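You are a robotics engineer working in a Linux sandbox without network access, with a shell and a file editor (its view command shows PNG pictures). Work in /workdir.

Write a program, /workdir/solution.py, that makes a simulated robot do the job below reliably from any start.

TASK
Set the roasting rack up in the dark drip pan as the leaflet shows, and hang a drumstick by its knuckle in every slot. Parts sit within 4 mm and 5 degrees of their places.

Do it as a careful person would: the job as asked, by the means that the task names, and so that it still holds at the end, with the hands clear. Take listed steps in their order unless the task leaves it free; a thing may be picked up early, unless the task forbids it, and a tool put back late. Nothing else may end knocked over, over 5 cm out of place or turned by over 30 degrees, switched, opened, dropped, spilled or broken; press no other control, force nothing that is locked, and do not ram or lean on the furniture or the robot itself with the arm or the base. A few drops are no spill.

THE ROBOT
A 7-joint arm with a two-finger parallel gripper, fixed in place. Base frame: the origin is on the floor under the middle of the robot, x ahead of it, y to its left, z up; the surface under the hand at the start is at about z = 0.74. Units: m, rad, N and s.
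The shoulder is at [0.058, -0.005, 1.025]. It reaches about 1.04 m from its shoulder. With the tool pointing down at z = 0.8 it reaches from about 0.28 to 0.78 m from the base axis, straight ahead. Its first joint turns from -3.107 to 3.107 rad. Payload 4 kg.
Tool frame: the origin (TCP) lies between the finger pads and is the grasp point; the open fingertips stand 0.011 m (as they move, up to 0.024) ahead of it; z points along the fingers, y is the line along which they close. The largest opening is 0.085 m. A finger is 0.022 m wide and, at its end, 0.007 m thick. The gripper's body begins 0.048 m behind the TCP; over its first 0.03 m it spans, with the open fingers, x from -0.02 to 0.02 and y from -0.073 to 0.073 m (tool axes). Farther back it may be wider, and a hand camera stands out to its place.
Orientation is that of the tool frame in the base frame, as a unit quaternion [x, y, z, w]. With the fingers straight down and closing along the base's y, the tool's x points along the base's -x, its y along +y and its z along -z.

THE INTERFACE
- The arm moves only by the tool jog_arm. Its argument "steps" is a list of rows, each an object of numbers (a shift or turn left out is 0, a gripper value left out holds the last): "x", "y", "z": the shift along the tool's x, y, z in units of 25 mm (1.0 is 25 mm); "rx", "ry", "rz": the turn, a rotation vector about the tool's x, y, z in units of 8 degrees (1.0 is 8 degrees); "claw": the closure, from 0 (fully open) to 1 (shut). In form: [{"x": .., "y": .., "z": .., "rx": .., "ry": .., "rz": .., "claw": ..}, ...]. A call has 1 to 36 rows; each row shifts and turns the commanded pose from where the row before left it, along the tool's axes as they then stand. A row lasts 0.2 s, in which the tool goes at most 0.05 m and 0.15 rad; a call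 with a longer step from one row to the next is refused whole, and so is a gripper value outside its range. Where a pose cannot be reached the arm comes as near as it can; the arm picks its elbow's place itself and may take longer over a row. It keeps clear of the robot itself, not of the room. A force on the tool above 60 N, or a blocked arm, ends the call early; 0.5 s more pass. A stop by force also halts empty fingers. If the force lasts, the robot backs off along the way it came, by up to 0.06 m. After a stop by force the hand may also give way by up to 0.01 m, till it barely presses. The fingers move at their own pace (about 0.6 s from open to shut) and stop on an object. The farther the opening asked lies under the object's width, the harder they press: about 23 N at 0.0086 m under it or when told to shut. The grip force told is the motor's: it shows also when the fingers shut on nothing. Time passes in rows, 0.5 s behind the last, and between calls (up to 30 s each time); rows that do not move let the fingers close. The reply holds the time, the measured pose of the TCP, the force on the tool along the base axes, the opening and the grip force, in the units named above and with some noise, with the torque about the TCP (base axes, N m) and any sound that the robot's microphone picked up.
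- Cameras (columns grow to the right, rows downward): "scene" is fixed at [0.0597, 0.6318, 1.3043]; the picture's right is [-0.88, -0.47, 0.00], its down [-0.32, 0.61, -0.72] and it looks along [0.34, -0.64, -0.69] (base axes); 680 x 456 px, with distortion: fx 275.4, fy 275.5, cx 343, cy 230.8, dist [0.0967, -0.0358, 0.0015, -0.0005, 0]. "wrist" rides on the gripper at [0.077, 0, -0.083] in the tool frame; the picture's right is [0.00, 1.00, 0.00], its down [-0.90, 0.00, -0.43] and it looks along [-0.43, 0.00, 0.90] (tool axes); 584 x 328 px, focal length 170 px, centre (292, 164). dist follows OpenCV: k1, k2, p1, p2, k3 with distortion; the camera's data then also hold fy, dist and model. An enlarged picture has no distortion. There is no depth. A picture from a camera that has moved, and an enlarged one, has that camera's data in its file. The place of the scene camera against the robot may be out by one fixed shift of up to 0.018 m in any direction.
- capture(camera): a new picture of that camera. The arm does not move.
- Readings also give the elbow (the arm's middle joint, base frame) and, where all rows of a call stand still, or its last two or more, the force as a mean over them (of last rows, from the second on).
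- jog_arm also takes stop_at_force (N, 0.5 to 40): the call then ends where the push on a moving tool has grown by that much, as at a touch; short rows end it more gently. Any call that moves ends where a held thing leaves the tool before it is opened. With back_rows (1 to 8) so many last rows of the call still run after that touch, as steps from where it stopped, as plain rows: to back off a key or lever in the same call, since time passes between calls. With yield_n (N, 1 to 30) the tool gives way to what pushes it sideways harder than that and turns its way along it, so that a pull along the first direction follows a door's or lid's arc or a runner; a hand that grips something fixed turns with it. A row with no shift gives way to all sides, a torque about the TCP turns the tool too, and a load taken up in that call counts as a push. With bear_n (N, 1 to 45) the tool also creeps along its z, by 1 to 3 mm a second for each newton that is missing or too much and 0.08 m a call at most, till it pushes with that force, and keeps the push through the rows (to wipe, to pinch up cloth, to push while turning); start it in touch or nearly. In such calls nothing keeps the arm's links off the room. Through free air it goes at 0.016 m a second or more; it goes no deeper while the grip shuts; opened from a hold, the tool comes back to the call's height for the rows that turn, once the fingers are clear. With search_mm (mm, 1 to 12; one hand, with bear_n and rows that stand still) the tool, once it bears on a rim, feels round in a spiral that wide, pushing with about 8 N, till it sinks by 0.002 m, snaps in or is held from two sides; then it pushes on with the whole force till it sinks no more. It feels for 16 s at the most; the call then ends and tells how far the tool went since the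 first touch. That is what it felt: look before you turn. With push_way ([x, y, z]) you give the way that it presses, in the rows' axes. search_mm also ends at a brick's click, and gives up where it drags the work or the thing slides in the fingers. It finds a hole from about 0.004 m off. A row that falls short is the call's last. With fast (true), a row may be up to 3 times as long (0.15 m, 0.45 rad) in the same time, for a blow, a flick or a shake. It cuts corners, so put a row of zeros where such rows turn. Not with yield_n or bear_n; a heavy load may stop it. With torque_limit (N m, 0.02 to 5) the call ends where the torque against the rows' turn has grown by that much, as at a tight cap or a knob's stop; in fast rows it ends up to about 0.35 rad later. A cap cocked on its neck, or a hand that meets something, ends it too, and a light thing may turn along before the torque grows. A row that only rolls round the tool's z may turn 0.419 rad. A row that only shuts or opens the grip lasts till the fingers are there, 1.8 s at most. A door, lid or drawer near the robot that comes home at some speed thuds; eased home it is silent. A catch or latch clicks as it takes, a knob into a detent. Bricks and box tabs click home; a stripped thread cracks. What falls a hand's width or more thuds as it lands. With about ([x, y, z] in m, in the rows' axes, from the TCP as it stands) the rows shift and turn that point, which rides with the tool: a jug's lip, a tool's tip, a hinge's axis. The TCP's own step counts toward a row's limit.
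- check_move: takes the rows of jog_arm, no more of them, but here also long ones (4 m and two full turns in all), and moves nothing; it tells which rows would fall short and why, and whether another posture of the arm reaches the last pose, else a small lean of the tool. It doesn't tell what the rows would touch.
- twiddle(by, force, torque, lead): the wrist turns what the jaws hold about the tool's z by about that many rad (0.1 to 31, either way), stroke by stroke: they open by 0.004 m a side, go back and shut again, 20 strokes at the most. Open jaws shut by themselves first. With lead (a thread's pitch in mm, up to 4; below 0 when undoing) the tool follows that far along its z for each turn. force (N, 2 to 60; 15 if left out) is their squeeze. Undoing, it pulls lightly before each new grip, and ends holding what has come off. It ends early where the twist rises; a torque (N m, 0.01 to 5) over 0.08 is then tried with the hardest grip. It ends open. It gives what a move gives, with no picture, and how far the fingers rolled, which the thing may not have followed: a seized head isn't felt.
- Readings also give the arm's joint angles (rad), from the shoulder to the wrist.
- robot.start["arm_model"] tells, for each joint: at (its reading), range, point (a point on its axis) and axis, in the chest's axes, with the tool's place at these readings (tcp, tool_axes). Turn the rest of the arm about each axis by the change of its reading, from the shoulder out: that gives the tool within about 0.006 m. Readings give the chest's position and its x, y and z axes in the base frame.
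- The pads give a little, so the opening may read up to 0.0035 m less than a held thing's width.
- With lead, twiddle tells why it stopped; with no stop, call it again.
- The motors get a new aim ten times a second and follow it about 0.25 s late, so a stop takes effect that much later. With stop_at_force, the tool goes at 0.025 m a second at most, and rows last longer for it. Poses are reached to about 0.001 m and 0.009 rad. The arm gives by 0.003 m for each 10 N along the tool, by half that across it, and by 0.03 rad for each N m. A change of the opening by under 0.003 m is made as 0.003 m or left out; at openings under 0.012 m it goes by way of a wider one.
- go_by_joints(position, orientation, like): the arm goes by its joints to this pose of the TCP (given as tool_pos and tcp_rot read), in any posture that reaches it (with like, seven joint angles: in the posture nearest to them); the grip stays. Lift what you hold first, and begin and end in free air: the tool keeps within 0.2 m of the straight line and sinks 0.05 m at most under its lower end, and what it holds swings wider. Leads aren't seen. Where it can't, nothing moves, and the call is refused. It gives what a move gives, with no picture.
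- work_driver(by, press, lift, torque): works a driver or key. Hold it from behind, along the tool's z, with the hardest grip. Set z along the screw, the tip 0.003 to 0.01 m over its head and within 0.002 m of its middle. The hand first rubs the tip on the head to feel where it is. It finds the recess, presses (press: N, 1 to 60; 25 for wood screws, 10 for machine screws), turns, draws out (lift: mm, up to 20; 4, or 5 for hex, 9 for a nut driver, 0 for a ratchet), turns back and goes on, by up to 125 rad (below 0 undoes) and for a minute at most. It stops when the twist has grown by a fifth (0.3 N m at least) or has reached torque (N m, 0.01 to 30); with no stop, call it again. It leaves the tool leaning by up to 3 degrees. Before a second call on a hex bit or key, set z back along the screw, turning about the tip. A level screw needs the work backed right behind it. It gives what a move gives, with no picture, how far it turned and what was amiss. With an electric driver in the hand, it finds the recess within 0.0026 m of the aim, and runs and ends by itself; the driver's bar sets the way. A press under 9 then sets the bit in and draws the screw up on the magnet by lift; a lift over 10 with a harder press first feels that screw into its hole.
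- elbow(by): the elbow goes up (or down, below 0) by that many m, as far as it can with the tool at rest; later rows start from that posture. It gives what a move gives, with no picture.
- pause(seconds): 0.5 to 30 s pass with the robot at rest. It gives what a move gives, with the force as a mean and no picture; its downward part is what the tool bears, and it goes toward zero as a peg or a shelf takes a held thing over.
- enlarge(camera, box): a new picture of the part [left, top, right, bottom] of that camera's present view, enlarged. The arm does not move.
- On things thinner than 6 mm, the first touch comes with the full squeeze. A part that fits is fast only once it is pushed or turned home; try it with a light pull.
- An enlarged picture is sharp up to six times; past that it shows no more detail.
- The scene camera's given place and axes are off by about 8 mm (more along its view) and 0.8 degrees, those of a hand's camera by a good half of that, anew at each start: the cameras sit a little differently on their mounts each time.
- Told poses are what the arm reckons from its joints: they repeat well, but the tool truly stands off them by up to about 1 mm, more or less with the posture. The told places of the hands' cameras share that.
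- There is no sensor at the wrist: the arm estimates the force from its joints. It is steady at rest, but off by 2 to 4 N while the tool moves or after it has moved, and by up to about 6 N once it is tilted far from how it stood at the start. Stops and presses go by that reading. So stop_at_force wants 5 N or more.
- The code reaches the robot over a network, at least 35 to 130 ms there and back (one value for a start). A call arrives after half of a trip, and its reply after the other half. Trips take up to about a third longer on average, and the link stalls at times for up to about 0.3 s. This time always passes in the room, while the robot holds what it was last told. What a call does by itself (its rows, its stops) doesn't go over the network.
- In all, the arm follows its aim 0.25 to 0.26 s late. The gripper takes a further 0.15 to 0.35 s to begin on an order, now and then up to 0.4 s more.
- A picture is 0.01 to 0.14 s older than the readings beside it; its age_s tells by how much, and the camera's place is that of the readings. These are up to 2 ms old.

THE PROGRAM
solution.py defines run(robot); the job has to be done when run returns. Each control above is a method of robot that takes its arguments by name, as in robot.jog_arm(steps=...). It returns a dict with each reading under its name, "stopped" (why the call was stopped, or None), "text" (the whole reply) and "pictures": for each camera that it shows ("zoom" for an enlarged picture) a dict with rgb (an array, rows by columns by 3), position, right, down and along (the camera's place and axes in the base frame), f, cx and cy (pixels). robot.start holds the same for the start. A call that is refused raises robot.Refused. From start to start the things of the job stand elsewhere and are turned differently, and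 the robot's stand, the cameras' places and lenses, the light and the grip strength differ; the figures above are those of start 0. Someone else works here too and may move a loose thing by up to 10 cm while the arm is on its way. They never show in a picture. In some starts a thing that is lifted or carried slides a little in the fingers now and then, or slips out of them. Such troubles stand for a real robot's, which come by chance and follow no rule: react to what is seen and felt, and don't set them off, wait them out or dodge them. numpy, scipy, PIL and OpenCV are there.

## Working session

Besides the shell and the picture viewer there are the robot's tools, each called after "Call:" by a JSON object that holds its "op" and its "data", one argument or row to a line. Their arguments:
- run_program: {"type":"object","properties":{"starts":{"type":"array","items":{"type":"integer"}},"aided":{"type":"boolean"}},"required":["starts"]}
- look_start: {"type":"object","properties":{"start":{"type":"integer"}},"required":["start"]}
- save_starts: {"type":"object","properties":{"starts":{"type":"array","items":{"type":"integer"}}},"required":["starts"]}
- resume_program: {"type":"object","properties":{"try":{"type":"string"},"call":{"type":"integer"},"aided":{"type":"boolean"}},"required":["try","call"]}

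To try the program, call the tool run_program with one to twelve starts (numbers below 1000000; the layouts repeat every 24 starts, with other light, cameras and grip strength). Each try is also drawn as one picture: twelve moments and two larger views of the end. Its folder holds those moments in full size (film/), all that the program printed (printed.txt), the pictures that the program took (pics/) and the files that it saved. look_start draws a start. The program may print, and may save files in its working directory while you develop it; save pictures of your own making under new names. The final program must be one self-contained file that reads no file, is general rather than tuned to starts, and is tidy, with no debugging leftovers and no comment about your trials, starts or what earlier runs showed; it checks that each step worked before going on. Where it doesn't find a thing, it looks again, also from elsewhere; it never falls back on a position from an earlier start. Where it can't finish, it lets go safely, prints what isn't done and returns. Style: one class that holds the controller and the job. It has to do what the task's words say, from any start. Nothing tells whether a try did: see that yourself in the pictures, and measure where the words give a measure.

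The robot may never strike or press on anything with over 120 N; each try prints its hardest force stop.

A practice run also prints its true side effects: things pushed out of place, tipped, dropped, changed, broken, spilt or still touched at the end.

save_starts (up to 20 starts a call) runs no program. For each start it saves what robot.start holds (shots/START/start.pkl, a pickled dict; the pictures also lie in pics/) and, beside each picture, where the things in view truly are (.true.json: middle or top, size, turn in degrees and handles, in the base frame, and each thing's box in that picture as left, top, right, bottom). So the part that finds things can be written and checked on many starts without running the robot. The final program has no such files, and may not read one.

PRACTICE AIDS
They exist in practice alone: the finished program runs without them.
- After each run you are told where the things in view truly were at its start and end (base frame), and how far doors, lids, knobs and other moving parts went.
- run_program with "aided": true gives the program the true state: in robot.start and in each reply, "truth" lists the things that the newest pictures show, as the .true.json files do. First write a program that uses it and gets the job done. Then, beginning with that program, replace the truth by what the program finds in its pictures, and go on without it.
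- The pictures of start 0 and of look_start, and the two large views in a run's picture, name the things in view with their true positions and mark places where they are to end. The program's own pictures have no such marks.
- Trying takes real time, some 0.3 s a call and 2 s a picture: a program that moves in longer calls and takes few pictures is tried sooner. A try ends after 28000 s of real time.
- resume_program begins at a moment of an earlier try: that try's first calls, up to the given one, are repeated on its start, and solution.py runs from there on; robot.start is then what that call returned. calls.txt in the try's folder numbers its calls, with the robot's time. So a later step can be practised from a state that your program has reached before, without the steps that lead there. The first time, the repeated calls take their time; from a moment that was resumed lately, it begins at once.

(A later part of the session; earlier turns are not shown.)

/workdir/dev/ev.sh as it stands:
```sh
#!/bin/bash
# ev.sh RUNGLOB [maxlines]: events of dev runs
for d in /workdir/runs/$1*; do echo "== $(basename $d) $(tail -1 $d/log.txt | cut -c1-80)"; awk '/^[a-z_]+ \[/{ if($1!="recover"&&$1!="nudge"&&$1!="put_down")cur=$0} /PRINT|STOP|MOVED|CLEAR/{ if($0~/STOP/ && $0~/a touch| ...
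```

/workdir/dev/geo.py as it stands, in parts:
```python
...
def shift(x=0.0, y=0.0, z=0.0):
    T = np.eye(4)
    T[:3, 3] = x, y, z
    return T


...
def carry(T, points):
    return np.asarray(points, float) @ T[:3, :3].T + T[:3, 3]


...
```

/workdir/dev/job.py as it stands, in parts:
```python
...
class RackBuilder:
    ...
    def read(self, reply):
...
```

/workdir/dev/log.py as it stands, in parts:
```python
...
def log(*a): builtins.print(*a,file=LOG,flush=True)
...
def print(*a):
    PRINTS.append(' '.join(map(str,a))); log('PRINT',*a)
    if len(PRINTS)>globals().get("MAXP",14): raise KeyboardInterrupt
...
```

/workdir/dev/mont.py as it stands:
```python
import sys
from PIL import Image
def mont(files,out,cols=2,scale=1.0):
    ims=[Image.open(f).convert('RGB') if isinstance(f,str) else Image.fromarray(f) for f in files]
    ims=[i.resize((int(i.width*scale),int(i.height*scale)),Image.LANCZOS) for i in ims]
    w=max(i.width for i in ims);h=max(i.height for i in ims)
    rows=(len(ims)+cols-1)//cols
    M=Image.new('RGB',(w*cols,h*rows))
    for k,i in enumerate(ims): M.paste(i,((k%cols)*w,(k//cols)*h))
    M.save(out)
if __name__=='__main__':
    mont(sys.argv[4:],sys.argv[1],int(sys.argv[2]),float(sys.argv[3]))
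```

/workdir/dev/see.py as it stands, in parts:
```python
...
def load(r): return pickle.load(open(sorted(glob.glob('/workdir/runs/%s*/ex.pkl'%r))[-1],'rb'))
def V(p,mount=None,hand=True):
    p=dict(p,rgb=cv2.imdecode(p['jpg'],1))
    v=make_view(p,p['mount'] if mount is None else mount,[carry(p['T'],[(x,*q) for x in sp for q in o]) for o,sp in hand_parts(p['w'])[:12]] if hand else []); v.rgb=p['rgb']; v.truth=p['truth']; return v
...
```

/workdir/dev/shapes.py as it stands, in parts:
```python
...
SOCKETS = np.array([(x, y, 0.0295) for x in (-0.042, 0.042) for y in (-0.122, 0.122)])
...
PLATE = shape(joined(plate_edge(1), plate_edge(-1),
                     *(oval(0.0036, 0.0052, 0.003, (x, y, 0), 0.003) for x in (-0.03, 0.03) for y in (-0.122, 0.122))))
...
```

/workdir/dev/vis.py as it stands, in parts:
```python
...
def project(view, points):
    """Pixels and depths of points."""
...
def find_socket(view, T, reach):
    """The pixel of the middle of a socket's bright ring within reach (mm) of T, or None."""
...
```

```bash
cd /workdir; bash dev/ev.sh 047; grep -n "" runs/047_start123/log.txt | sed -n 1,400p | awk '/^[0-9]+:hang/{c++} c>=4' | head -90
```

```text
== 047_start123 END t=1393 calls=762 pics=251 real=2457 cpu=123
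seat_frame [-1.0] t=129 call=57: STOP 140.4 row 14: the force on the tool changed by as much as was asked | 
seat_plate [] t=166 call=79: STOP 169.5 the held thing left the tool | it slipped out of the fingers | 
pick_plate [] t=171 call=83: MOVED slotted steel plate [0.288, 0.605, 0.764] -47.0 0 | 
seat_plate [] t=182 call=91: STOP 191.1 row 6: the force on the tool changed by as much as was asked | 
hang [-1.0, 0.084] t=218 call=110: the plate isn't where it was | 
hang [-1.0, 0.084] t=280 call=145: the plate isn't where it was | 
hang [-1.0, 0.084] t=339 call=177: the plate isn't where it was | 
hang [-1.0, 0.084] t=398 call=209: the plate isn't where it was | 
hang [-1.0, 0.084] t=456 call=241: the plate isn't where it was | 
hang [-1.0, 0.028] t=515 call=273: the plate isn't where it was | 
hang [-1.0, 0.028] t=575 call=305: the plate isn't where it was | 
hang [-1.0, 0.028] t=635 call=337: the plate isn't where it was | 

== 047_start125 END t=754 calls=460 pics=121 real=1210 cpu=65
seat_frame [-1.0] t=92 call=47: STOP 102.8 row 14: the force on the tool changed by as much as was asked | 
seat_plate [] t=127 call=68: STOP 134.8 row 7: the force on the tool changed by as much as was asked | 
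centre_plate [] t=726 call=441: PRINT Done: the rack stands and eight drumsticks hang in it. | 

== 047_start126 END t=857 calls=507 pics=147 real=1454 cpu=80
seat_frame [1.0] t=59 call=25: STOP 69.9 row 14: the force on the tool changed by as much as was asked | 
seat_frame [-1.0] t=95 call=47: STOP 105.4 row 14: the force on the tool changed by as much as was asked | 
seat_plate [] t=130 call=68: STOP 138.5 row 6: the force on the tool changed by as much as was asked | 
hang [-1.0, -0.084] t=404 call=221: STOP 428.7 the held thing left the tool | it slipped out of the fingers | MOVED drumstick [0.296, 0.343, 0.781] 45.0 76 | 
hang [-1.0, -0.084] t=447 call=249: CLEAR 10.3 (np.float64(0.015341949034296976),) | there is no free way | STOP 480.7 row 6: the held thing left the tool | it slipped out of the fingers | MOVED drumstick [0.223, 0.412, 0.77] 38.0
centre_plate [] t=828 call=488: PRINT Done: the rack stands and eight drumsticks hang in it. | 

== 047_start127 END t=839 calls=487 pics=129 real=1371 cpu=66
seat_frame [-1.0] t=98 call=51: STOP 109.4 row 14: the force on the tool changed by as much as was asked | 
seat_plate [] t=138 call=73: STOP 145.2 row 7: the force on the tool changed by as much as was asked | 
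centre_plate [] t=811 call=468: PRINT Done: the rack stands and eight drumsticks hang in it. | 

== 047_start128 END t=763 calls=439 pics=121 real=1207 cpu=67
seat_frame [1.0] t=61 call=25: STOP 72.1 row 14: the force on the tool changed by as much as was asked | 
seat_frame [-1.0] t=98 call=47: STOP 108.7 row 14: the force on the tool changed by as much as was asked | 
seat_plate [] t=133 call=68: STOP 142.3 row 7: the force on the tool changed by as much as was asked | 
centre_plate [] t=725 call=417: PRINT Done: the rack stands and eight drumsticks hang in it. | 

== 047_start129 END t=826 calls=476 pics=123 real=1311 cpu=65
seat_plate [] t=134 call=69: STOP 145.9 row 7: the force on the tool changed by as much as was asked | 
centre_plate [] t=799 call=458: PRINT Done: the rack stands and eight drumsticks hang in it. | 

== 047_start130 END t=794 calls=469 pics=125 real=1276 cpu=64
seat_frame [-1.0] t=92 call=48: STOP 103.5 row 14: the force on the tool changed by as much as was asked | 
seat_plate [] t=127 call=69: STOP 134.6 row 7: the force on the tool changed by as much as was asked | 
centre_plate [] t=765 call=450: PRINT Done: the rack stands and eight drumsticks hang in it. | 

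== 047_start131 END t=946 calls=558 pics=149 real=1637 cpu=68
seat_frame [-1.0] t=101 call=48: STOP 111.5 row 14: the force on the tool changed by as much as was asked | 
seat_plate [] t=137 call=70: STOP 147.2 row 7: the force on the tool changed by as much as was asked | STOP 153.2 row 6: the force on the tool changed by as much as was asked | 
set_knuckle [1.0, -0.028] t=642 call=371: it doesn't stay in its place | 
centre_plate [] t=878 call=522: PRINT Done: the rack stands and eight drumsticks hang in it. | 

130:hang [-1.0, 0.084] t=398 call=209
131:    sticks 69 8 true 8 [2, 1, 1, 2, 1, 1, 2, 1]
132:    pick [-213.  109.   20.] handy lean 11 spare 4.0
133:    sticks 70 8 true 8 [1, 1, 1, 1, 1, 1, 2, 1]
134:    took w 40.7 F 24.4
135:    fit 71 STICK measure_stick 0.81 [-0.  -1.1 -2.7  3.2  0.2  0.1] 
136:    inhand [-0.7 -1.6 -1.2 -0.9 -0.3  0.2]
137:    plan tilt 16 roll -10 m 0.23
138:    fit 72 STICK measure_stick 0.91 [ 1.7 -0.4  3.8  0.  -2.3  1.2] 
139:    inhand [-0.9 -1.   0.3 -3.7 -0.   0.1]
140:    fit 72 PLATE follow_plate 0.47 [ 5.  -4.   1.7  0.   0.  -0.5] 
141:    fit 72 PLATE follow_plate 0.47 [ 6.1 -4.1  1.6  0.   0.  -0.5] 
142:PRINT Trouble with a drumstick: the plate isn't where it was
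143:recover [] t=432 call=224
144:put_down [] t=432 call=224
145:    fit 73 PLATE follow_plate 0.94 [ 0.1 -0.1  1.2  0.   0.  -0.2] 
146:    knuckles
147:hang [-1.0, 0.084] t=456 call=241
148:    sticks 82 8 true 8 [2, 1, 1, 1, 1, 1, 2, 1]
149:    pick [-213.  111.   20.] handy lean 11 spare 1.9
150:    sticks 83 8 true 8 [1, 1, 1, 1, 1, 1, 2, 1]
151:    took w 41.1 F 21.8
152:    fit 84 STICK measure_stick 0.80 [ 0.2 -1.2 -3.5  2.8 -0.2 -0.4] 
153:    inhand [-0.7 -1.9 -1.4 -1.   0.1 -0.2]
154:    plan tilt 16 roll -10 m 0.26
155:    fit 85 STICK measure_stick 0.91 [ 1.7  0.2  3.1 -0.6 -2.4  1.1] 
156:    inhand [-0.8 -1.1 -0.4 -3.7  0.4 -0.3]
157:    fit 85 PLATE follow_plate 0.47 [ 4.2 -3.5  1.7  0.   0.  -0.5] 
158:    fit 85 PLATE follow_plate 0.47 [ 4.2 -3.5  1.7  0.   0.  -0.5] 
159:PRINT Trouble with a drumstick: the plate isn't where it was
160:recover [] t=491 call=256
161:put_down [] t=491 call=256
162:    fit 86 PLATE follow_plate 0.97 [ 0.2  0.3  1.   0.   0.  -0.2] 
163:    knuckles
164:hang [-1.0, 0.028] t=515 call=273
165:    sticks 95 8 true 8 [2, 1, 1, 1, 1, 1, 2, 1]
166:    pick [-213.  110.   20.] handy lean 11 spare 2.4
167:    sticks 96 8 true 8 [0, 1, 1, 1, 1, 1, 2, 1]
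168:    took w 41.1 F 21.3
169:    fit 97 STICK measure_stick 0.77 [-0.  -1.4 -2.9  5.2  1.3  0.3] 
170:    inhand [-0.2 -0.9 -1.2  1.1  1.2  0.4]
171:    plan tilt 19 roll -10 m 0.33
172:    fit 98 STICK measure_stick 0.90 [ 1.5 -1.7  2.9  0.4 -3.3  1. ] 
173:    inhand [-0.6  0.4  0.6 -3.2  0.8  0.4]
174:    fit 98 PLATE follow_plate 0.44 [ 5.  -3.6  1.1  0.   0.  -0.4] 
175:    fit 98 PLATE follow_plate 0.44 [ 5.  -3.6  1.1  0.   0.  -0.4] 
176:PRINT Trouble with a drumstick: the plate isn't where it was
177:recover [] t=550 call=288
178:put_down [] t=550 call=288
179:    fit 99 PLATE follow_plate 0.97 [-0.   0.2  1.1  0.   0.  -0.2] 
180:    knuckles
181:hang [-1.0, 0.028] t=575 call=305
182:    sticks 108 8 true 8 [2, 1, 1, 2, 1, 1, 2, 1]
183:    pick [-213.  112.   20.] handy lean 10 spare 0.9
184:    sticks 109 8 true 8 [0, 1, 1, 1, 1, 1, 2, 1]
185:    took w 41.1 F 21.1
186:    fit 110 STICK measure_stick 0.81 [ 0.3 -2.  -3.2  2.6  0.5  0.1] 
187:    inhand [-0.4 -1.8 -0.7 -0.9  0.3  0.2]
188:    plan tilt 16 roll -10 m 0.32
189:    fit 111 STICK measure_stick 0.85 [ 1.7 -1.   2.6 -0.  -2.7  0.2] 
190:    inhand [-0.8 -1.1  0.9 -3.7  0.5  0.3]
191:    fit 111 PLATE follow_plate 0.46 [ 3.8  3.9  2.   0.   0.  -0.5] 
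192:    fit 111 PLATE follow_plate 0.46 [ 3.8  3.9  2.   0.   0.  -0.5] 
193:PRINT Trouble with a drumstick: the plate isn't where it was
194:recover [] t=610 call=320
195:put_down [] t=610 call=320
196:    fit 112 PLATE follow_plate 0.97 [ 0.1  0.1  1.1  0.   0.  -0.2] 
197:    knuckles
198:hang [-1.0, 0.028] t=635 call=337
199:    sticks 121 8 true 8 [2, 1, 1, 1, 1, 1, 2, 1]
200:    pick [-213.  110.   20.] handy lean 10 spare 2.4
201:    sticks 122 8 true 8 [1, 1, 1, 1, 1, 1, 2, 1]
202:    took w 41.1 F 20.2
203:    fit 123 STICK measure_stick 0.81 [ 0.5 -0.9 -2.5  2.1 -0.1 -0.2] 
204:    inhand [-0.6 -0.4 -1.  -1.1  0.1  0.1]
205:    plan tilt 16 roll -10 m 0.33
206:    fit 124 STICK measure_stick 0.91 [ 1.8 -1.2  2.6 -0.5 -2.5  1.2] 
207:    inhand [-1.  -0.6  0.3 -3.3  0.3  0.2]
208:    fit 124 PLATE follow_plate 0.44 [ 3.9  3.6  1.8  0.   0.  -0.4] 
209:    fit 124 PLATE follow_plate 0.44 [ 3.9  3.6  1.8  0.   0.  -0.4] 
210:PRINT Trouble with a drumstick: the plate isn't where it was
211:recover [] t=669 call=352
212:put_down [] t=669 call=352
213:    fit 125 PLATE follow_plate 0.97 [ 0.   0.1  1.   0.   0.  -0.2] 
214:    knuckles
215:hang [-1.0, 0.028] t=694 call=369
216:    sticks 134 8 true 8 [2, 1, 1, 1, 1, 1, 2, 1]
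217:    pick [-213.  111.   20.] handy lean 11 spare 1.7
218:    sticks 135 8 true 8 [1, 1, 1, 1, 1, 1, 2, 1]
219:    took w 41.1 F 20.2
```

View /workdir/runs/047_start123/film.png

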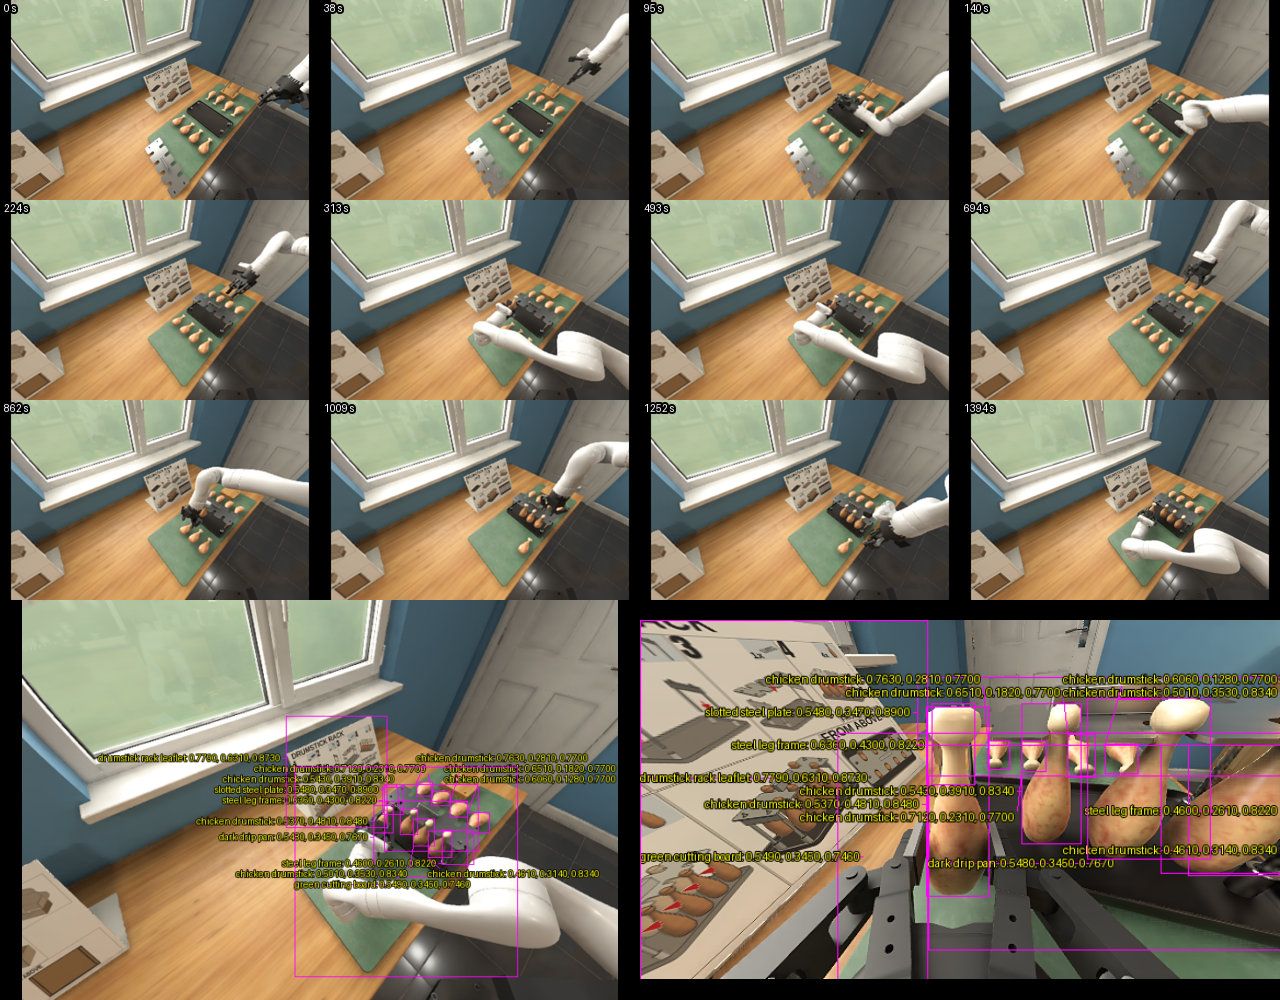

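```bash
cd /workdir; cat dev/see.py dev/off.py; python dev/see.py 047_start123 2 2 72 111; grep -n "follow_plate" runs/047_start123/log.txt | awk '{print $3,$6,$7,$8,$9,$10}' | tr '\n' ';' | cut -c1-2500
```

```text
# see.py RUN cols scale k1 k2 ... : pictures of a dev run with their fits drawn
import pickle,sys,glob
for f in ('geo','shapes','vis','arm'): exec(open('/workdir/dev/%s.py'%f).read())
sys.path.insert(0,'/workdir/dev')
from mont import mont
np.set_printoptions(precision=2,suppress=True,linewidth=170)
def load(r): return pickle.load(open(sorted(glob.glob('/workdir/runs/%s*/ex.pkl'%r))[-1],'rb'))
def V(p,mount=None,hand=True):
    p=dict(p,rgb=cv2.imdecode(p['jpg'],1))
    v=make_view(p,p['mount'] if mount is None else mount,[carry(p['T'],[(x,*q) for x in sp for q in o]) for o,sp in hand_parts(p['w'])[:12]] if hand else []); v.rgb=p['rgb']; v.truth=p['truth']; return v
STICK=STICKS[0]
def draw(v,items,scale=1):
    im=cv2.resize(v.rgb,None,fx=scale,fy=scale,interpolation=cv2.INTER_CUBIC)
    for k,(sh,T) in enumerate(items):
        p,_=sh.outline(carry(inv(T),v.pose[:3,3]))
        if len(p):
          for q in (project(v,carry(T,p))[0]+.5)*scale-.5:
            if np.abs(q).max()<5000: cv2.circle(im,tuple(np.int32(q*8).tolist()),7,((255,0,0),(0,0,255),(255,0,255))[k%3],-1,cv2.LINE_AA,3)
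    return im
def truepose(t):
    c=np.array(t['centre'],float); T=shift(*c)@turn(UP,t['yaw']); n=t['name']
    if 'drumstick' in n and 'leaf' not in n: return T@turn(X,t['tilt'])@shift(0,0,0.0615-BONE)
    return T@shift(0,0,-.015 if 'pan' in n else -.0665 if 'leg' in n else -.0095 if 'plate' in n else .015 if 'stand' in n else 0)
def truth(v,name): return [truepose(t) for t in v.truth if t['name']==name]
def er(A,B): return min((untwist(inv(A)@B@turn(UP,a))/MM_DEGREES for a in(0,180)),key=lambda e:np.abs(e[3:]).sum())
if __name__=='__main__':
    ims=[]; D=None
    for k in sys.argv[4:]:
        if D is None or ':' in k: D=load(k.split(':')[0] if ':' in k else sys.argv[1])
        k=int(k.split(':')[-1]); im=draw(V(D['pics'][k]),[(globals()[n],T) for j,n,T,s in D['fits'] if j==k and s>.3],float(sys.argv[3]))
        cv2.putText(im,str(k),(4,16),0,.55,(255,255,0),2); ims.append(im)
    mont(ims,'/workdir/m1.png',int(sys.argv[2]),1)
# offline: exec this; S(run, call) gives a RackBuilder with that saved state
__name__='x'; exec(open('/workdir/dev/see.py').read()); exec(open('/workdir/dev/job.py').read())
def S(D,call):
    s=RackBuilder.__new__(RackBuilder); s.leaflet=None; s.__dict__.update(pickle.loads(D['states'][call])); s.held=None; s.tool=np.eye(4); s.width=.05; return s
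33 0.55 [ 5. -3.7 1.7;33 0.56 [ 6.3 -4.2 1.4;34 0.95 [ 0.3 0.2 1.2;46 0.54 [ 4.2 -3.1 1.7;46 0.54 [ 4.2 -3.1 1.7;47 0.95 [ 0.2 0.2 1.1;59 0.52 [ 4.7 -3.7 1.8;59 0.52 [ 5.8 -3.9 1.7;60 0.93 [ 0.1 0. 1.2;72 0.47 [ 5. -4. 1.7;72 0.47 [ 6.1 -4.1 1.6;73 0.94 [ 0.1 -0.1 1.2;85 0.47 [ 4.2 -3.5 1.7;85 0.47 [ 4.2 -3.5 1.7;86 0.97 [ 0.2 0.3 1.;98 0.44 [ 5. -3.6 1.1;98 0.44 [ 5. -3.6 1.1;99 0.97 [-0. 0.2 1.1 0.;111 0.46 [ 3.8 3.9 2.;111 0.46 [ 3.8 3.9 2.;112 0.97 [ 0.1 0.1 1.1;124 0.44 [ 3.9 3.6 1.8;124 0.44 [ 3.9 3.6 1.8;125 0.97 [ 0. 0.1 1.;137 0.53 [ 3.2 -1.3 1.8;137 0.53 [ 3.2 -1.3 1.8;139 0.94 [ 0.6 -0.1 1.4;141 0.93 [ 0.9 0.6 1.5;143 0.96 [ 0.7 0.7 1.7;145 0.93 [ 0.7 0.2 1.8;147 0.95 [ 0.7 1.1 1.6;149 0.94 [ 0.1 0. 1.1;160 0.52 [ 3.5 -0.6 2.1;160 0.52 [ 3.5 -0.6 2.1;162 0.98 [ 1. 0. 1.4;164 0.97 [ 1.7 0.9 1.6;166 0.95 [ 1.7 0.9 1.9;170 0.52 [ 5.4 -0.2 1.1;170 0.40 [ 6.2 9.5 0.6;172 0.96 [ 1.8 0.1 1.3;174 0.95 [ 1.9 0.3 1.8;176 0.96 [ 1.8 0.6 1.6;178 0.96 [ 1.6 0.9 2.1;180 0.94 [ 1.3 1. 1.8;182 0.92 [ 1.4 0.7 1.8;184 0.94 [ 1.5 0.9 1.7;186 0.90 [ 1.6 0.7 1.9;188 0.95 [ 0.7 0.5 1.;197 0.95 [ 1.5 0.8 1.7;199 0.95 [ 1.4 0.4 1.7;201 0.94 [ 1.5 0.2 1.9;203 0.94 [ 1.4 0.4 1.7;205 0.96 [ 1.8 0.4 1.8;207 0.96 [ 1.9 0.1 1.5;211 0.39 [ 5.7 2.2 1.6;211 0.33 [-102.9 98.2 1.1 0.;212 0.93 [ 0.8 0.5 1.2;224 0.36 [ 3.2 0.7 0.1;224 0.32 [-47. 84.9 0.3 0.;225 0.94 [ 0.5 0.2 1.2;237 0.30 [-0.3 3.1 1.1 0.;237 0.30 [-46.4 86.5 -0.2 0.;238 0.92 [ 0.7 0.3 1.2;250 0.35 [-0.7 1.3 1.1 0.;250 0.31 [-104.1 97.5 0.6 0.;
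```

View /workdir/m1.png

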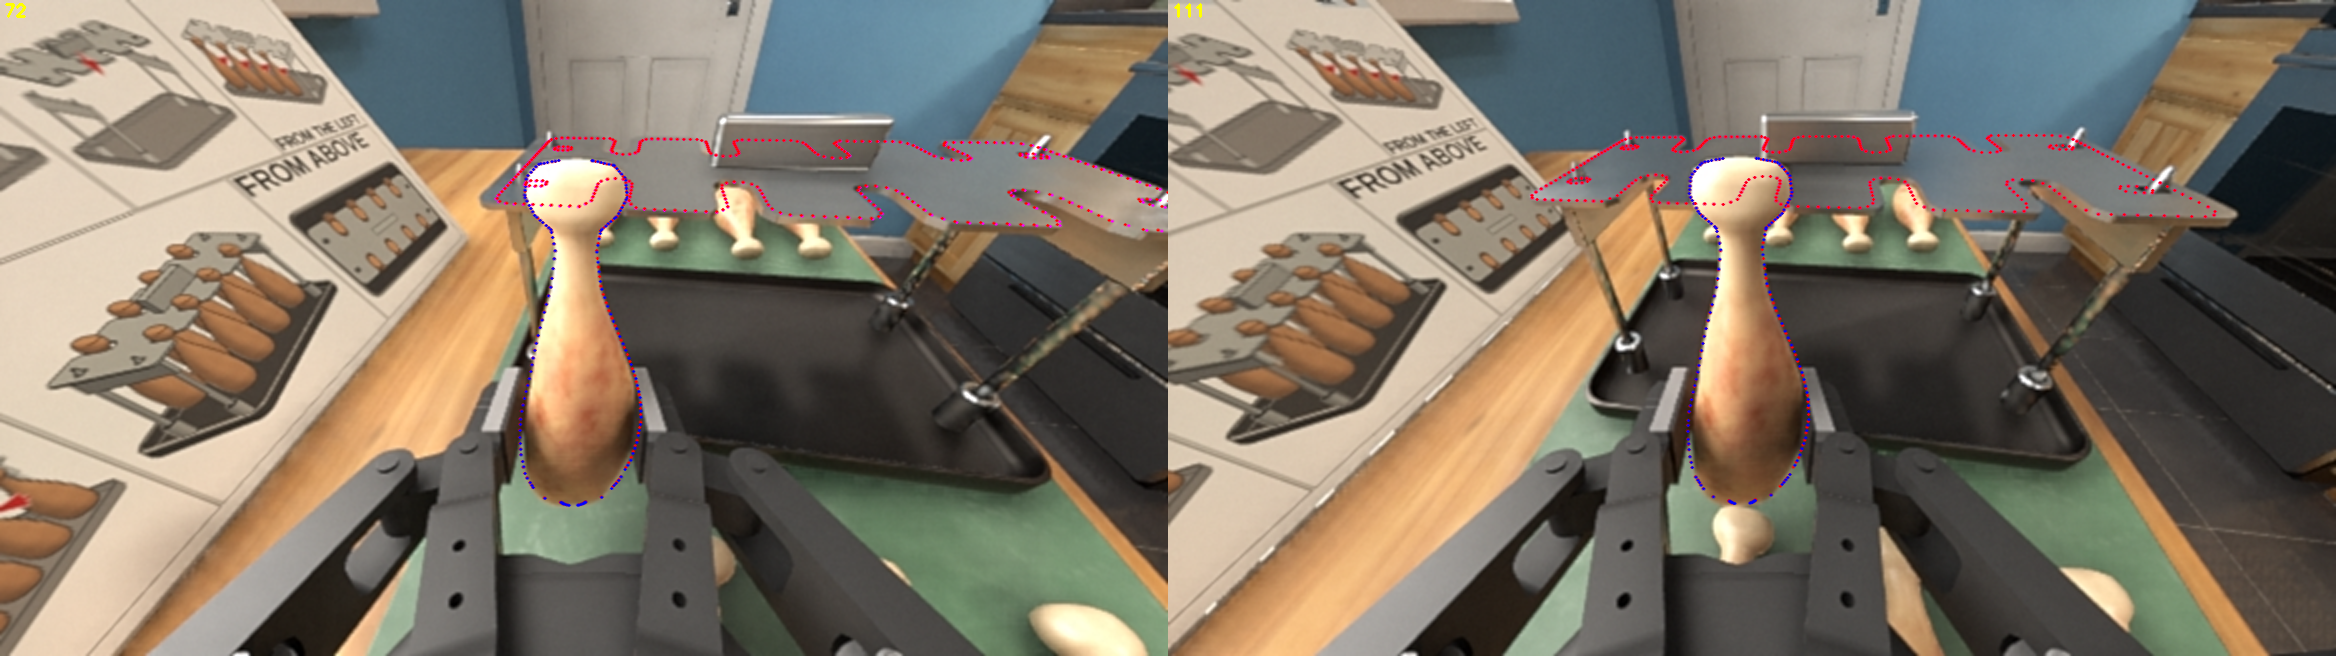

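```bash
cd /workdir; head -128 runs/047_start123/log.txt | cut -c1-150 | grep -v "^    fit.*STICK" | head -75
```

```text
survey [] t=0 call=0
    fit - RIM search_pan 0.61 [561.3 354.6 752. ] 
    fit 0 RIM search_pan 0.93 [-4.  -3.1  0.   0.   0.  -0.5] 
    fit 1 RIM survey 4.00 [-4.3 -2.  -0.2  0.   0.  -0.5] [ 0.   1.1 -6.7 -0.2 -0.  -0. ]
    fit 7 RIM survey 20.00 [ 0.7  1.2 -0.2  0.   0.  -0.1] [ 1.9 -0.1 -6.3  0.1  0.5 -0.3]
    fit 7 RIM survey 20.00 [ 0.7  1.3 -0.2  0.   0.  -0.1] [ 0.1  0.1  0.   0.  -0.  -0. ]
    sticks 3 4 true 8 [428, 416, 423, 420, 1, 1, 2, 1]
    sticks 8 8 true 8 [1, 1, 2, 2, 1, 1, 2, 1]
set_frame [1.0] t=30 call=16
pick_frame [1.0] t=30 call=16
    fit 9 STAND spot_stand 0.79 [ 2.3  0.4  0.5  0.   0.  -0.3] 
    fit 9 FRAME fit_frame 0.77 [ 1.4  2.2 -0.7  1.9 -0.  -0.3] 
    fit 9 FRAME fit_frame 0.78 [ 2.1  2.1 -0.7  1.9 -0.  -0.2] 
    hold 4 [351. -11.   5.]
    fit 10 STAND spot_stand 0.78 [ 0.3  1.2 -1.7  0.   0.   0.1] 
    fit 10 FRAME fit_frame 0.42 [-0.7  3.  -0.7  2.5  0.   0.1] 
    fit 10 FRAME fit_frame 0.66 [ 0.1  2.9 -0.7  2.1  0.   0.1] 
    took w 23.7 F 36.3
seat_frame [1.0] t=61 call=26
    fit 11 RIM hold_over_pan 0.89 [ 3.4 -0.5 -0.2  0.   0.   0.3] 
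    fit 12 RIM spot_pan 0.69 [ 0.7  1.6 -0.2  0.   0.  -0.2] 
    fit 12 RIM spot_pan 4.00 [ 0.4  1.4 -0.2  0.   0.  -0. ] 
    fit 12 FRAME fit_frame 0.13 [  82.4  -77.2 -155.7   -1.9   -0.2   10. ] 
    fit 12 FRAME fit_frame 0.30 [  40.2  163.1 -155.7   -1.8   -0.2   10.1] 
    fit 13 RIM hold_over_pan 0.97 [ 1.   2.4 -0.2  0.   0.   0.2] 
    fit 14 FRAME_FEET measure_frame 0.83 [ 1.3  1.1  2.2 -0.2 -0.4 -0.2] 
    touch seat_frame 1.5 False [-2.4, 1.4, 8.8]
    fit 15 RIM spot_pan 0.90 [ 0.8  1.1 -0.2  0.   0.  -0. ] 
    fit 15 RIM spot_pan 4.00 [ 0.4  0.9 -0.2  0.   0.  -0.1] 
    fit 15 FRAME fit_frame 0.92 [ 0.3  0.   0.3 -0.2  0.   0.1] 
    fit 15 FRAME fit_frame 0.28 [   0.1 -243.6    0.3    1.5   -0.     0.1] 
set_frame [-1.0] t=109 call=47
pick_frame [-1.0] t=109 call=47
    fit 16 STAND spot_stand 0.82 [ 2.3  0.5  0.8  0.   0.  -0.3] 
    fit 16 FRAME fit_frame 0.82 [ 1.9  1.9 -0.7  1.  -0.  -0.4] 
    fit 16 FRAME fit_frame 0.31 [  1.3 -77.8  -0.7  -1.1   0.   -0.2] 
    hold 1 [351.  70.   5.]
    fit 17 STAND spot_stand 0.91 [1.4 1.8 2.5 0.  0.  0.1] 
    fit 17 FRAME fit_frame 0.58 [ 0.7  4.1 -0.7  2.5 -0.   0.2] 
    fit 17 FRAME fit_frame 0.07 [  0.7 -76.2  -0.7   1.2   0.    0.1] 
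    took w 6.7 F 36.3
seat_frame [-1.0] t=129 call=57
    fit 18 RIM hold_over_pan 0.73 [ 1.   3.  -0.2  0.   0.  -0.1] 
    fit 19 FRAME_END measure_frame 0.90 [ 2.6  1.1  0.5 -0.1 -0.  -0.1] 
    STOP 140.4 stopped in row 14: the force on the tool changed by as much as was asked; the commanded pose now lies on the row's line, as far along a
    touch seat_frame -0.4 True [1.9, 0.6, 4.1]
    fit 20 RIM spot_pan 0.90 [ 0.8  2.  -0.2  0.   0.  -0.2] 
    fit 20 RIM spot_pan 4.00 [ 0.4  1.8 -0.2  0.   0.  -0.2] 
    fit 20 FRAME fit_frame 0.90 [ 0.7  1.   0.3 -0.3  0.  -0.1] 
    fit 20 FRAME fit_frame 0.80 [ 0.6  1.2  0.3  0.3 -0.  -0.2] 
set_plate [] t=148 call=70
pick_plate [] t=149 call=71
    fit 21 PLATE spot_plate 0.99 [  0.3   1.3   0.3   1.1 -10.2   0.2] 
    fit 21 PLATE spot_plate 0.99 [  0.3   1.4   0.4   0.9 -10.4   0.2] 
    fit 22 PLATE spot_plate 0.96 [  1.1   0.6   1.7   1.2 -10.2   0.8] 
    fit 22 PLATE spot_plate 0.96 [  1.1   0.6   1.7   1.2 -10.2   0.8] 
    took w 11.8 F 37.2
seat_plate [] t=166 call=79
    fit 23 PLATE measure_plate 0.95 [  1.5   0.6   0.1   1.9 -10.6   0.1] 
    STOP 169.5 the held thing left the tool; the commanded pose is now the measured one 
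PRINT Trouble with the plate: it slipped out of the fingers
recover [] t=170 call=82
set_plate [] t=170 call=82
pick_plate [] t=171 call=83
    MOVED slotted steel plate [0.288, 0.605, 0.764] -47.0 0
    fit 24 PLATE spot_plate 0.89 [ 0.5  1.2  2.7  0.4  1.3 -0.1] 
    fit 24 PLATE spot_plate 0.88 [ 0.3  1.1  2.9  0.5 -0.2 -0.1] 
    fit 25 PLATE spot_plate 0.95 [ 0.2  1.   2.1  0.2 -0.1 -0.1] 
    fit 25 PLATE spot_plate 0.95 [ 0.2  1.   2.1  0.2 -0.  -0.1] 
    took w 11.8 F 36.4
seat_plate [] t=182 call=91
    fit 26 PLATE measure_plate 0.97 [0.7 1.1 0.9 0.8 0.  0. ] 
    fit 27 PLATE measure_plate 0.97 [ 0.7 -0.4 -0.1  0.3  0.  -0.4] 
    STOP 191.1 stopped in row 6: the force on the tool changed by as much as was asked; the commanded pose now lies on the row's line, as far along as
    fit 28 PLATE measure_plate 0.95 [ 1.4  0.3  0.6  0.3  0.3 -0.3] 
```

```bash
cd /workdir; cat > /tmp/a1.py <<'E'
import glob,re,sys,numpy as np
np.set_printoptions(precision=1,suppress=True,linewidth=200)
for f in sorted(glob.glob('/workdir/runs/*/log.txt')):
    r=f.split('/')[-2]
    if int(r[:3])<37: continue
    L=open(f).read().split('\n'); st=[];pl=[];sc=[]; m0=None; side=0
    for i,l in enumerate(L):
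        if l.startswith('hang ['): side=float(l.split('[')[1].split(',')[0])
        if 'survey 2' in l or 'survey 1' in l:
            v=np.array(l.split('[')[2].rstrip('] ').split(),float); m0=v if m0 is None else m0+v
        m=re.match(r'\s+fit (\S+) STICK measure_stick (\S+) \[([^\]]*)\]',l)
        if m and i+2<len(L):
            n=re.match(r'\s+fit (\S+) PLATE follow_plate (\S+) \[([^\]]*)\]',L[i+2])
            if n and n[1]==m[1] and len(m[3].split())==6 and len(n[3].split())==6:
                st.append(np.array(m[3].split(),float)); pl.append(np.array(n[3].split(),float)); sc.append(float(n[2]))
    if len(st)>3: print(r,len(st),'mount',m0,'stick',np.median(st,0)[:3],'plate |x| %.1f |y| %.1f z %.1f'%(np.median(np.abs(pl)[:,0]),np.median(np.abs(pl)[:,1]),np.median(pl,0)[2]),'score %.2f %.2f'%(min(sc),np.median(sc)))
E
python /tmp/a1.py; ls runs/*/ex.pkl | wc -l; du -sh runs; df -h /workdir | tail -1
```

```text
037_start51 9 mount [ 3.6  1.7  0.8  0.1  0.  -0. ] stick [ 0.4 -0.2  0.5] plate |x| 0.5 |y| 0.4 z 0.1 score 0.62 0.80
037_start54 8 mount [ 0.7  3.4 -2.8  0.3 -0.1  0.1] stick [-0.3 -0.3  0.1] plate |x| 0.5 |y| 0.3 z 0.5 score 0.65 0.76
037_start55 8 mount [ 1.2  2.3 15.2 -0.1  0.6  0.2] stick [-0.2 -0.7  0.2] plate |x| 0.5 |y| 1.1 z -0.1 score 0.69 0.79
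037_start56 8 mount [ 2.1 -1.4 -9.2 -0.2 -0.4  0.6] stick [-0.7 -1.8 -0.1] plate |x| 0.4 |y| 0.1 z 0.6 score 0.63 0.81
037_start57 8 mount [-4.3 -1.1  5.5 -0.3 -0.1  0.3] stick [-1.2 -0.6  0.4] plate |x| 0.6 |y| 0.2 z 0.4 score 0.60 0.76
037_start59 8 mount [-0.3  2.3  5.9 -0.6 -0.   0.1] stick [-0.4 -0.7  0.6] plate |x| 0.7 |y| 0.6 z 1.0 score 0.64 0.75
037_start72 8 mount [ 1.4  1.4  3.4  0.1 -0.1 -0.2] stick [-0.9 -0.6  1.1] plate |x| 0.6 |y| 0.6 z 1.1 score 0.59 0.76
037_start73 8 mount [-0.9 -3.9 10.4 -0.2  0.3 -0.1] stick [-1.4 -0.6  0.7] plate |x| 0.2 |y| 0.3 z 0.9 score 0.61 0.79
037_start74 11 mount [ 4.1  2.4  5.4  0.6 -0.2  0.3] stick [-0.6 -0.8 -0.2] plate |x| 0.8 |y| 0.6 z 0.4 score 0.64 0.81
037_start76 9 mount [-1.6  3.2  5.8  0.2  0.4 -0.7] stick [-2.3  0.3  0.3] plate |x| 1.0 |y| 0.5 z 0.9 score 0.59 0.73
038_start76 4 mount None stick [-1.9 -2.9  0.4] plate |x| 0.4 |y| 0.2 z 0.5 score 0.71 0.79
039_start75 7 mount [ 5.  -5.4 -1.2 -0.1  0.1  0.3] stick [-0.3 -1.5  0.6] plate |x| 0.6 |y| 1.2 z 1.3 score 0.69 0.77
039_start77 9 mount [ 2.8  3.2 -5.9 -0.3  0.  -0.1] stick [-0.9 -1.1  0.7] plate |x| 0.4 |y| 1.0 z 0.4 score 0.66 0.77
039_start78 8 mount [-2.4  1.2  5.9  0.2  0.1  0. ] stick [ 0.1 -0.7  0.7] plate |x| 0.3 |y| 0.6 z 0.9 score 0.58 0.80
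039_start79 9 mount [-3.4  0.9 -1.5  0.1  0.1  0.3] stick [-0.6 -1.1 -0.2] plate |x| 0.5 |y| 0.6 z 0.6 score 0.65 0.80
039_start80 9 mount [ 1.1  3.5 -3.8  0.5  0.1 -0.2] stick [ 0.1 -2.3  1. ] plate |x| 0.8 |y| 0.3 z 0.9 score 0.59 0.73
039_start82 7 mount [-0.4 -3.1 -0.7  0.6  0.3  0.3] stick [ 0.5 -1.  -0.2] plate |x| 1.2 |y| 0.4 z 0.5 score 0.69 0.78
039_start83 8 mount [-0.4 -1.7 -1.8 -0.   0.1  0.2] stick [-0.2 -1.3  0.2] plate |x| 0.3 |y| 0.9 z 0.6 score 0.60 0.78
043_start102 9 mount [ 3.3 -0.1 -6.6  0.1  0.5 -0.1] stick [ 0.3 -0.8 -0.2] plate |x| 0.3 |y| 0.9 z 0.6 score 0.71 0.80
043_start75 6 mount [ 4.8 -5.2 -1.2 -0.1  0.2  0.2] stick [-0.1 -1.5  1.1] plate |x| 0.4 |y| 0.9 z 0.2 score 0.67 0.72
043_start82 6 mount [-0.6 -3.  -0.8  0.6  0.2  0.2] stick [-0.2 -1.4 -0.2] plate |x| 0.5 |y| 0.7 z 0.5 score 0.69 0.77
043_start98 9 mount [-0.6 -2.9  6.6 -0.4  0.5 -0.1] stick [-1.5 -1.   0.7] plate |x| 0.4 |y| 0.6 z 0.9 score 0.59 0.80
044_start103 8 mount [ 1.5  1.  -2.5 -0.1  0.9 -0.3] stick [-0.4 -1.8  0.8] plate |x| 0.5 |y| 0.3 z -0.1 score 0.68 0.82
044_start105 10 mount [ 0.7 -2.8 13.9  0.4  0.1  0.4] stick [-0.6 -1.1  0.3] plate |x| 0.5 |y| 0.5 z 0.9 score 0.58 0.79
044_start106 9 mount [-2.9  2.8 15.  -0.1 -0.6 -0.1] stick [ 0.  -1.4  0.7] plate |x| 0.6 |y| 0.7 z 1.0 score 0.58 0.73
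044_start107 9 mount [ 1.9  0.6  1.3 -0.1  0.2  0.3] stick [ 0.2 -1.4  1.4] plate |x| 0.7 |y| 0.7 z 1.5 score 0.70 0.83
044_start75 9 mount [ 4.5 -5.1 -1.2 -0.1  0.2  0.2] stick [-0.6 -2.1  0.5] plate |x| 0.5 |y| 0.4 z 1.2 score 0.69 0.74
044_start82 9 mount [-0.8 -3.  -0.7  0.6  0.2  0.3] stick [-0.3 -1.  -0.1] plate |x| 0.4 |y| 0.9 z 0.6 score 0.74 0.81
046_start120 8 mount [-4.2 -0.7 -5.  -0.1 -0.1  0.5] stick [-0.6 -0.9  0.8] plate |x| 0.6 |y| 0.6 z -0.2 score 0.59 0.72
046_start121 8 mount [-1.9  1.3  4.2  0.4  0.3  0. ] stick [-0.8 -0.4  0.3] plate |x| 0.2 |y| 0.9 z 0.9 score 0.66 0.82
046_start122 8 mount [ 2.2  0.1 -1.8  0.2 -0.5  0.4] stick [-0.8 -1.4  1. ] plate |x| 1.4 |y| 0.6 z 1.0 score 0.59 0.70
046_start124 8 mount [ 1.3  0.8 -6.  -0.  -0.3 -0.5] stick [-0.8 -1.5  0.2] plate |x| 0.8 |y| 0.3 z 0.6 score 0.64 0.76
047_start123 15 mount [ 2.   0.  -6.3  0.1  0.5 -0.3] stick [ 1.7 -0.9  3.1] plate |x| 4.2 |y| 3.1 z 1.7 score 0.30 0.47
047_start125 8 mount [ 1.1 -2.7 -5.3  0.1 -0.1  0. ] stick [-0.4 -1.4  0.2] plate |x| 0.5 |y| 0.3 z 0.3 score 0.57 0.77
047_start126 8 mount [-3.9  5.5 -9.   0.4  0.3 -0.1] stick [ 0.6 -1.7 -0.1] plate |x| 0.5 |y| 0.3 z 0.6 score 0.61 0.77
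047_start127 8 mount [ 0.8 -1.5 12.  -0.3  0.  -0.4] stick [-0.7 -0.6  0.6] plate |x| 0.4 |y| 0.5 z -0.2 score 0.72 0.79
047_start128 8 mount [ 1.5  1.4  2.5  0.5 -0.3  0.5] stick [-0.8 -1.4  0.6] plate |x| 0.2 |y| 0.3 z 0.9 score 0.71 0.81
047_start129 8 mount [-0.7 -0.2 -3.2 -0.  -0.2 -0.5] stick [-0.6 -1.1  0.6] plate |x| 0.2 |y| 0.2 z 0.8 score 0.68 0.79
047_start130 8 mount [-0.2  1.5 -1.3 -0.1  0.3 -0.5] stick [-0.2 -0.8  0.5] plate |x| 1.0 |y| 0.3 z 0.2 score 0.58 0.78
047_start131 8 mount [ 0.8  1.6 -3.  -0.  -0.4  0. ] stick [-0.1 -1.9 -0.4] plate |x| 1.1 |y| 1.2 z 0.5 score 0.65 0.76
131
18G	runs
/dev/vda        252G   21G   62G  25% /
```

```bash
cd /workdir; cat > /tmp/c1.py <<'E'
exec(open('/workdir/dev/off.py').read())
for r in sys.argv[1:]:
    D=load(r); ps=[p for p in D['pics'][:10] if p['who']=='survey' and p['f']>200][1:]
    print(r,[ (round(p['f']),np.round(np.array(p['position'])-[0,0,.752],2).tolist()) for p in ps])
    mount=D['pics'][12]['mount']; pan=[T for k,n,T,s in D['fits'] if n=='RIM' and s>=14][-1]
    ims=[]
    for p in ps:
        v=V(p,mount); out=[]
        for so in SOCKETS:
            px=find_socket(v,pan@shift(*so),6); at,d=project(v,carry(pan,so))
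            out.append((px-at)*d/v.f*1000 if px is not None else [np.nan]*2)
            c=np.int32(at); w=int(.014*v.f/d); im=cv2.getRectSubPix(v.rgb,(2*w,2*w),tuple(at)); im=cv2.resize(im,(160,160),interpolation=cv2.INTER_CUBIC)
            if px is not None: cv2.drawMarker(im,tuple(np.int32(80+(px-at)*80/w).tolist()),(255,0,0),0,10)
            ims.append(im)
        print('  ',np.ravel(out))
    mont(ims,'/workdir/m1.png',8,1)
E
python /tmp/c1.py 047_start125 046_start123 047_start123; grep survey runs/046_start123/log.txt
```

```text
047_start125 [(311, [0.66, 0.09, 0.36]), (269, [0.52, 0.24, 0.24]), (360, [0.52, 0.24, 0.42]), (270, [0.52, 0.24, 0.24]), (311, [0.35, 0.41, 0.36])]
   [-0.09 -0.47 -0.5   0.   -0.5  -0.   -0.5   0.  ]
   [ 0.    0.   -0.   -0.    0.48 -0.08  0.    0.49]
   [ 0.    0.    0.02  0.57  0.    0.   -0.02  0.57]
   [ 0.48  0.09  0.   -0.   -0.48 -0.09  0.    0.  ]
   [ 0.   0.   0.5 -0.   0.   0.  -0.5  0. ]
046_start123 [(313, [0.68, 0.2, 0.36]), (269, [0.54, 0.35, 0.24]), (359, [0.54, 0.35, 0.42]), (269, [0.54, 0.35, 0.24]), (313, [0.38, 0.52, 0.36])]
   [ 1.   -0.    0.11  0.57  0.5  -0.    0.07  0.57]
   [ 0.    0.   -0.01 -0.55  0.    0.    0.    0.  ]
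   [-0.51 -0.48 -0.    0.   -0.5   0.    0.    0.  ]
   [ 0.33  0.56 -1.02  0.83  0.48  0.09 -1.01 -0.75]
   [-0.57  0.48  0.    0.   -0.5   0.   -0.5   0.  ]
047_start123 [(312, [0.68, 0.2, 0.36]), (270, [0.54, 0.35, 0.24]), (358, [0.54, 0.34, 0.42]), (269, [0.54, 0.34, 0.24]), (312, [0.38, 0.52, 0.36])]
   [1.   0.   0.11 0.58 1.   0.   0.07 0.58]
   [-0.   -0.   -0.01 -0.55  0.    0.    0.    0.  ]
   [-0.01 -0.48 -0.5  -0.   -0.5  -0.    0.    0.  ]
   [ 0.48  0.08 -1.02  0.32  0.48  0.09 -1.01 -0.76]
   [-0.57  0.47  0.    0.   -0.5   0.   -0.62  0.57]
survey [] t=0 call=0
    fit 1 RIM survey 4.00 [-3.7 -1.2 -0.2  0.   0.  -0.6] [-0.   1.1 -6.2 -0.   0.1  0. ]
    fit 7 RIM survey 20.00 [ 0.6  1.2 -0.2  0.   0.  -0.1] [ 2.3 -0.1 -6.5  0.1  0.5 -0.4]
    fit 7 RIM survey 20.00 [ 0.8  1.2 -0.2  0.   0.  -0.1] [-0.4  0.1  0.2  0.   0.1  0. ]
```

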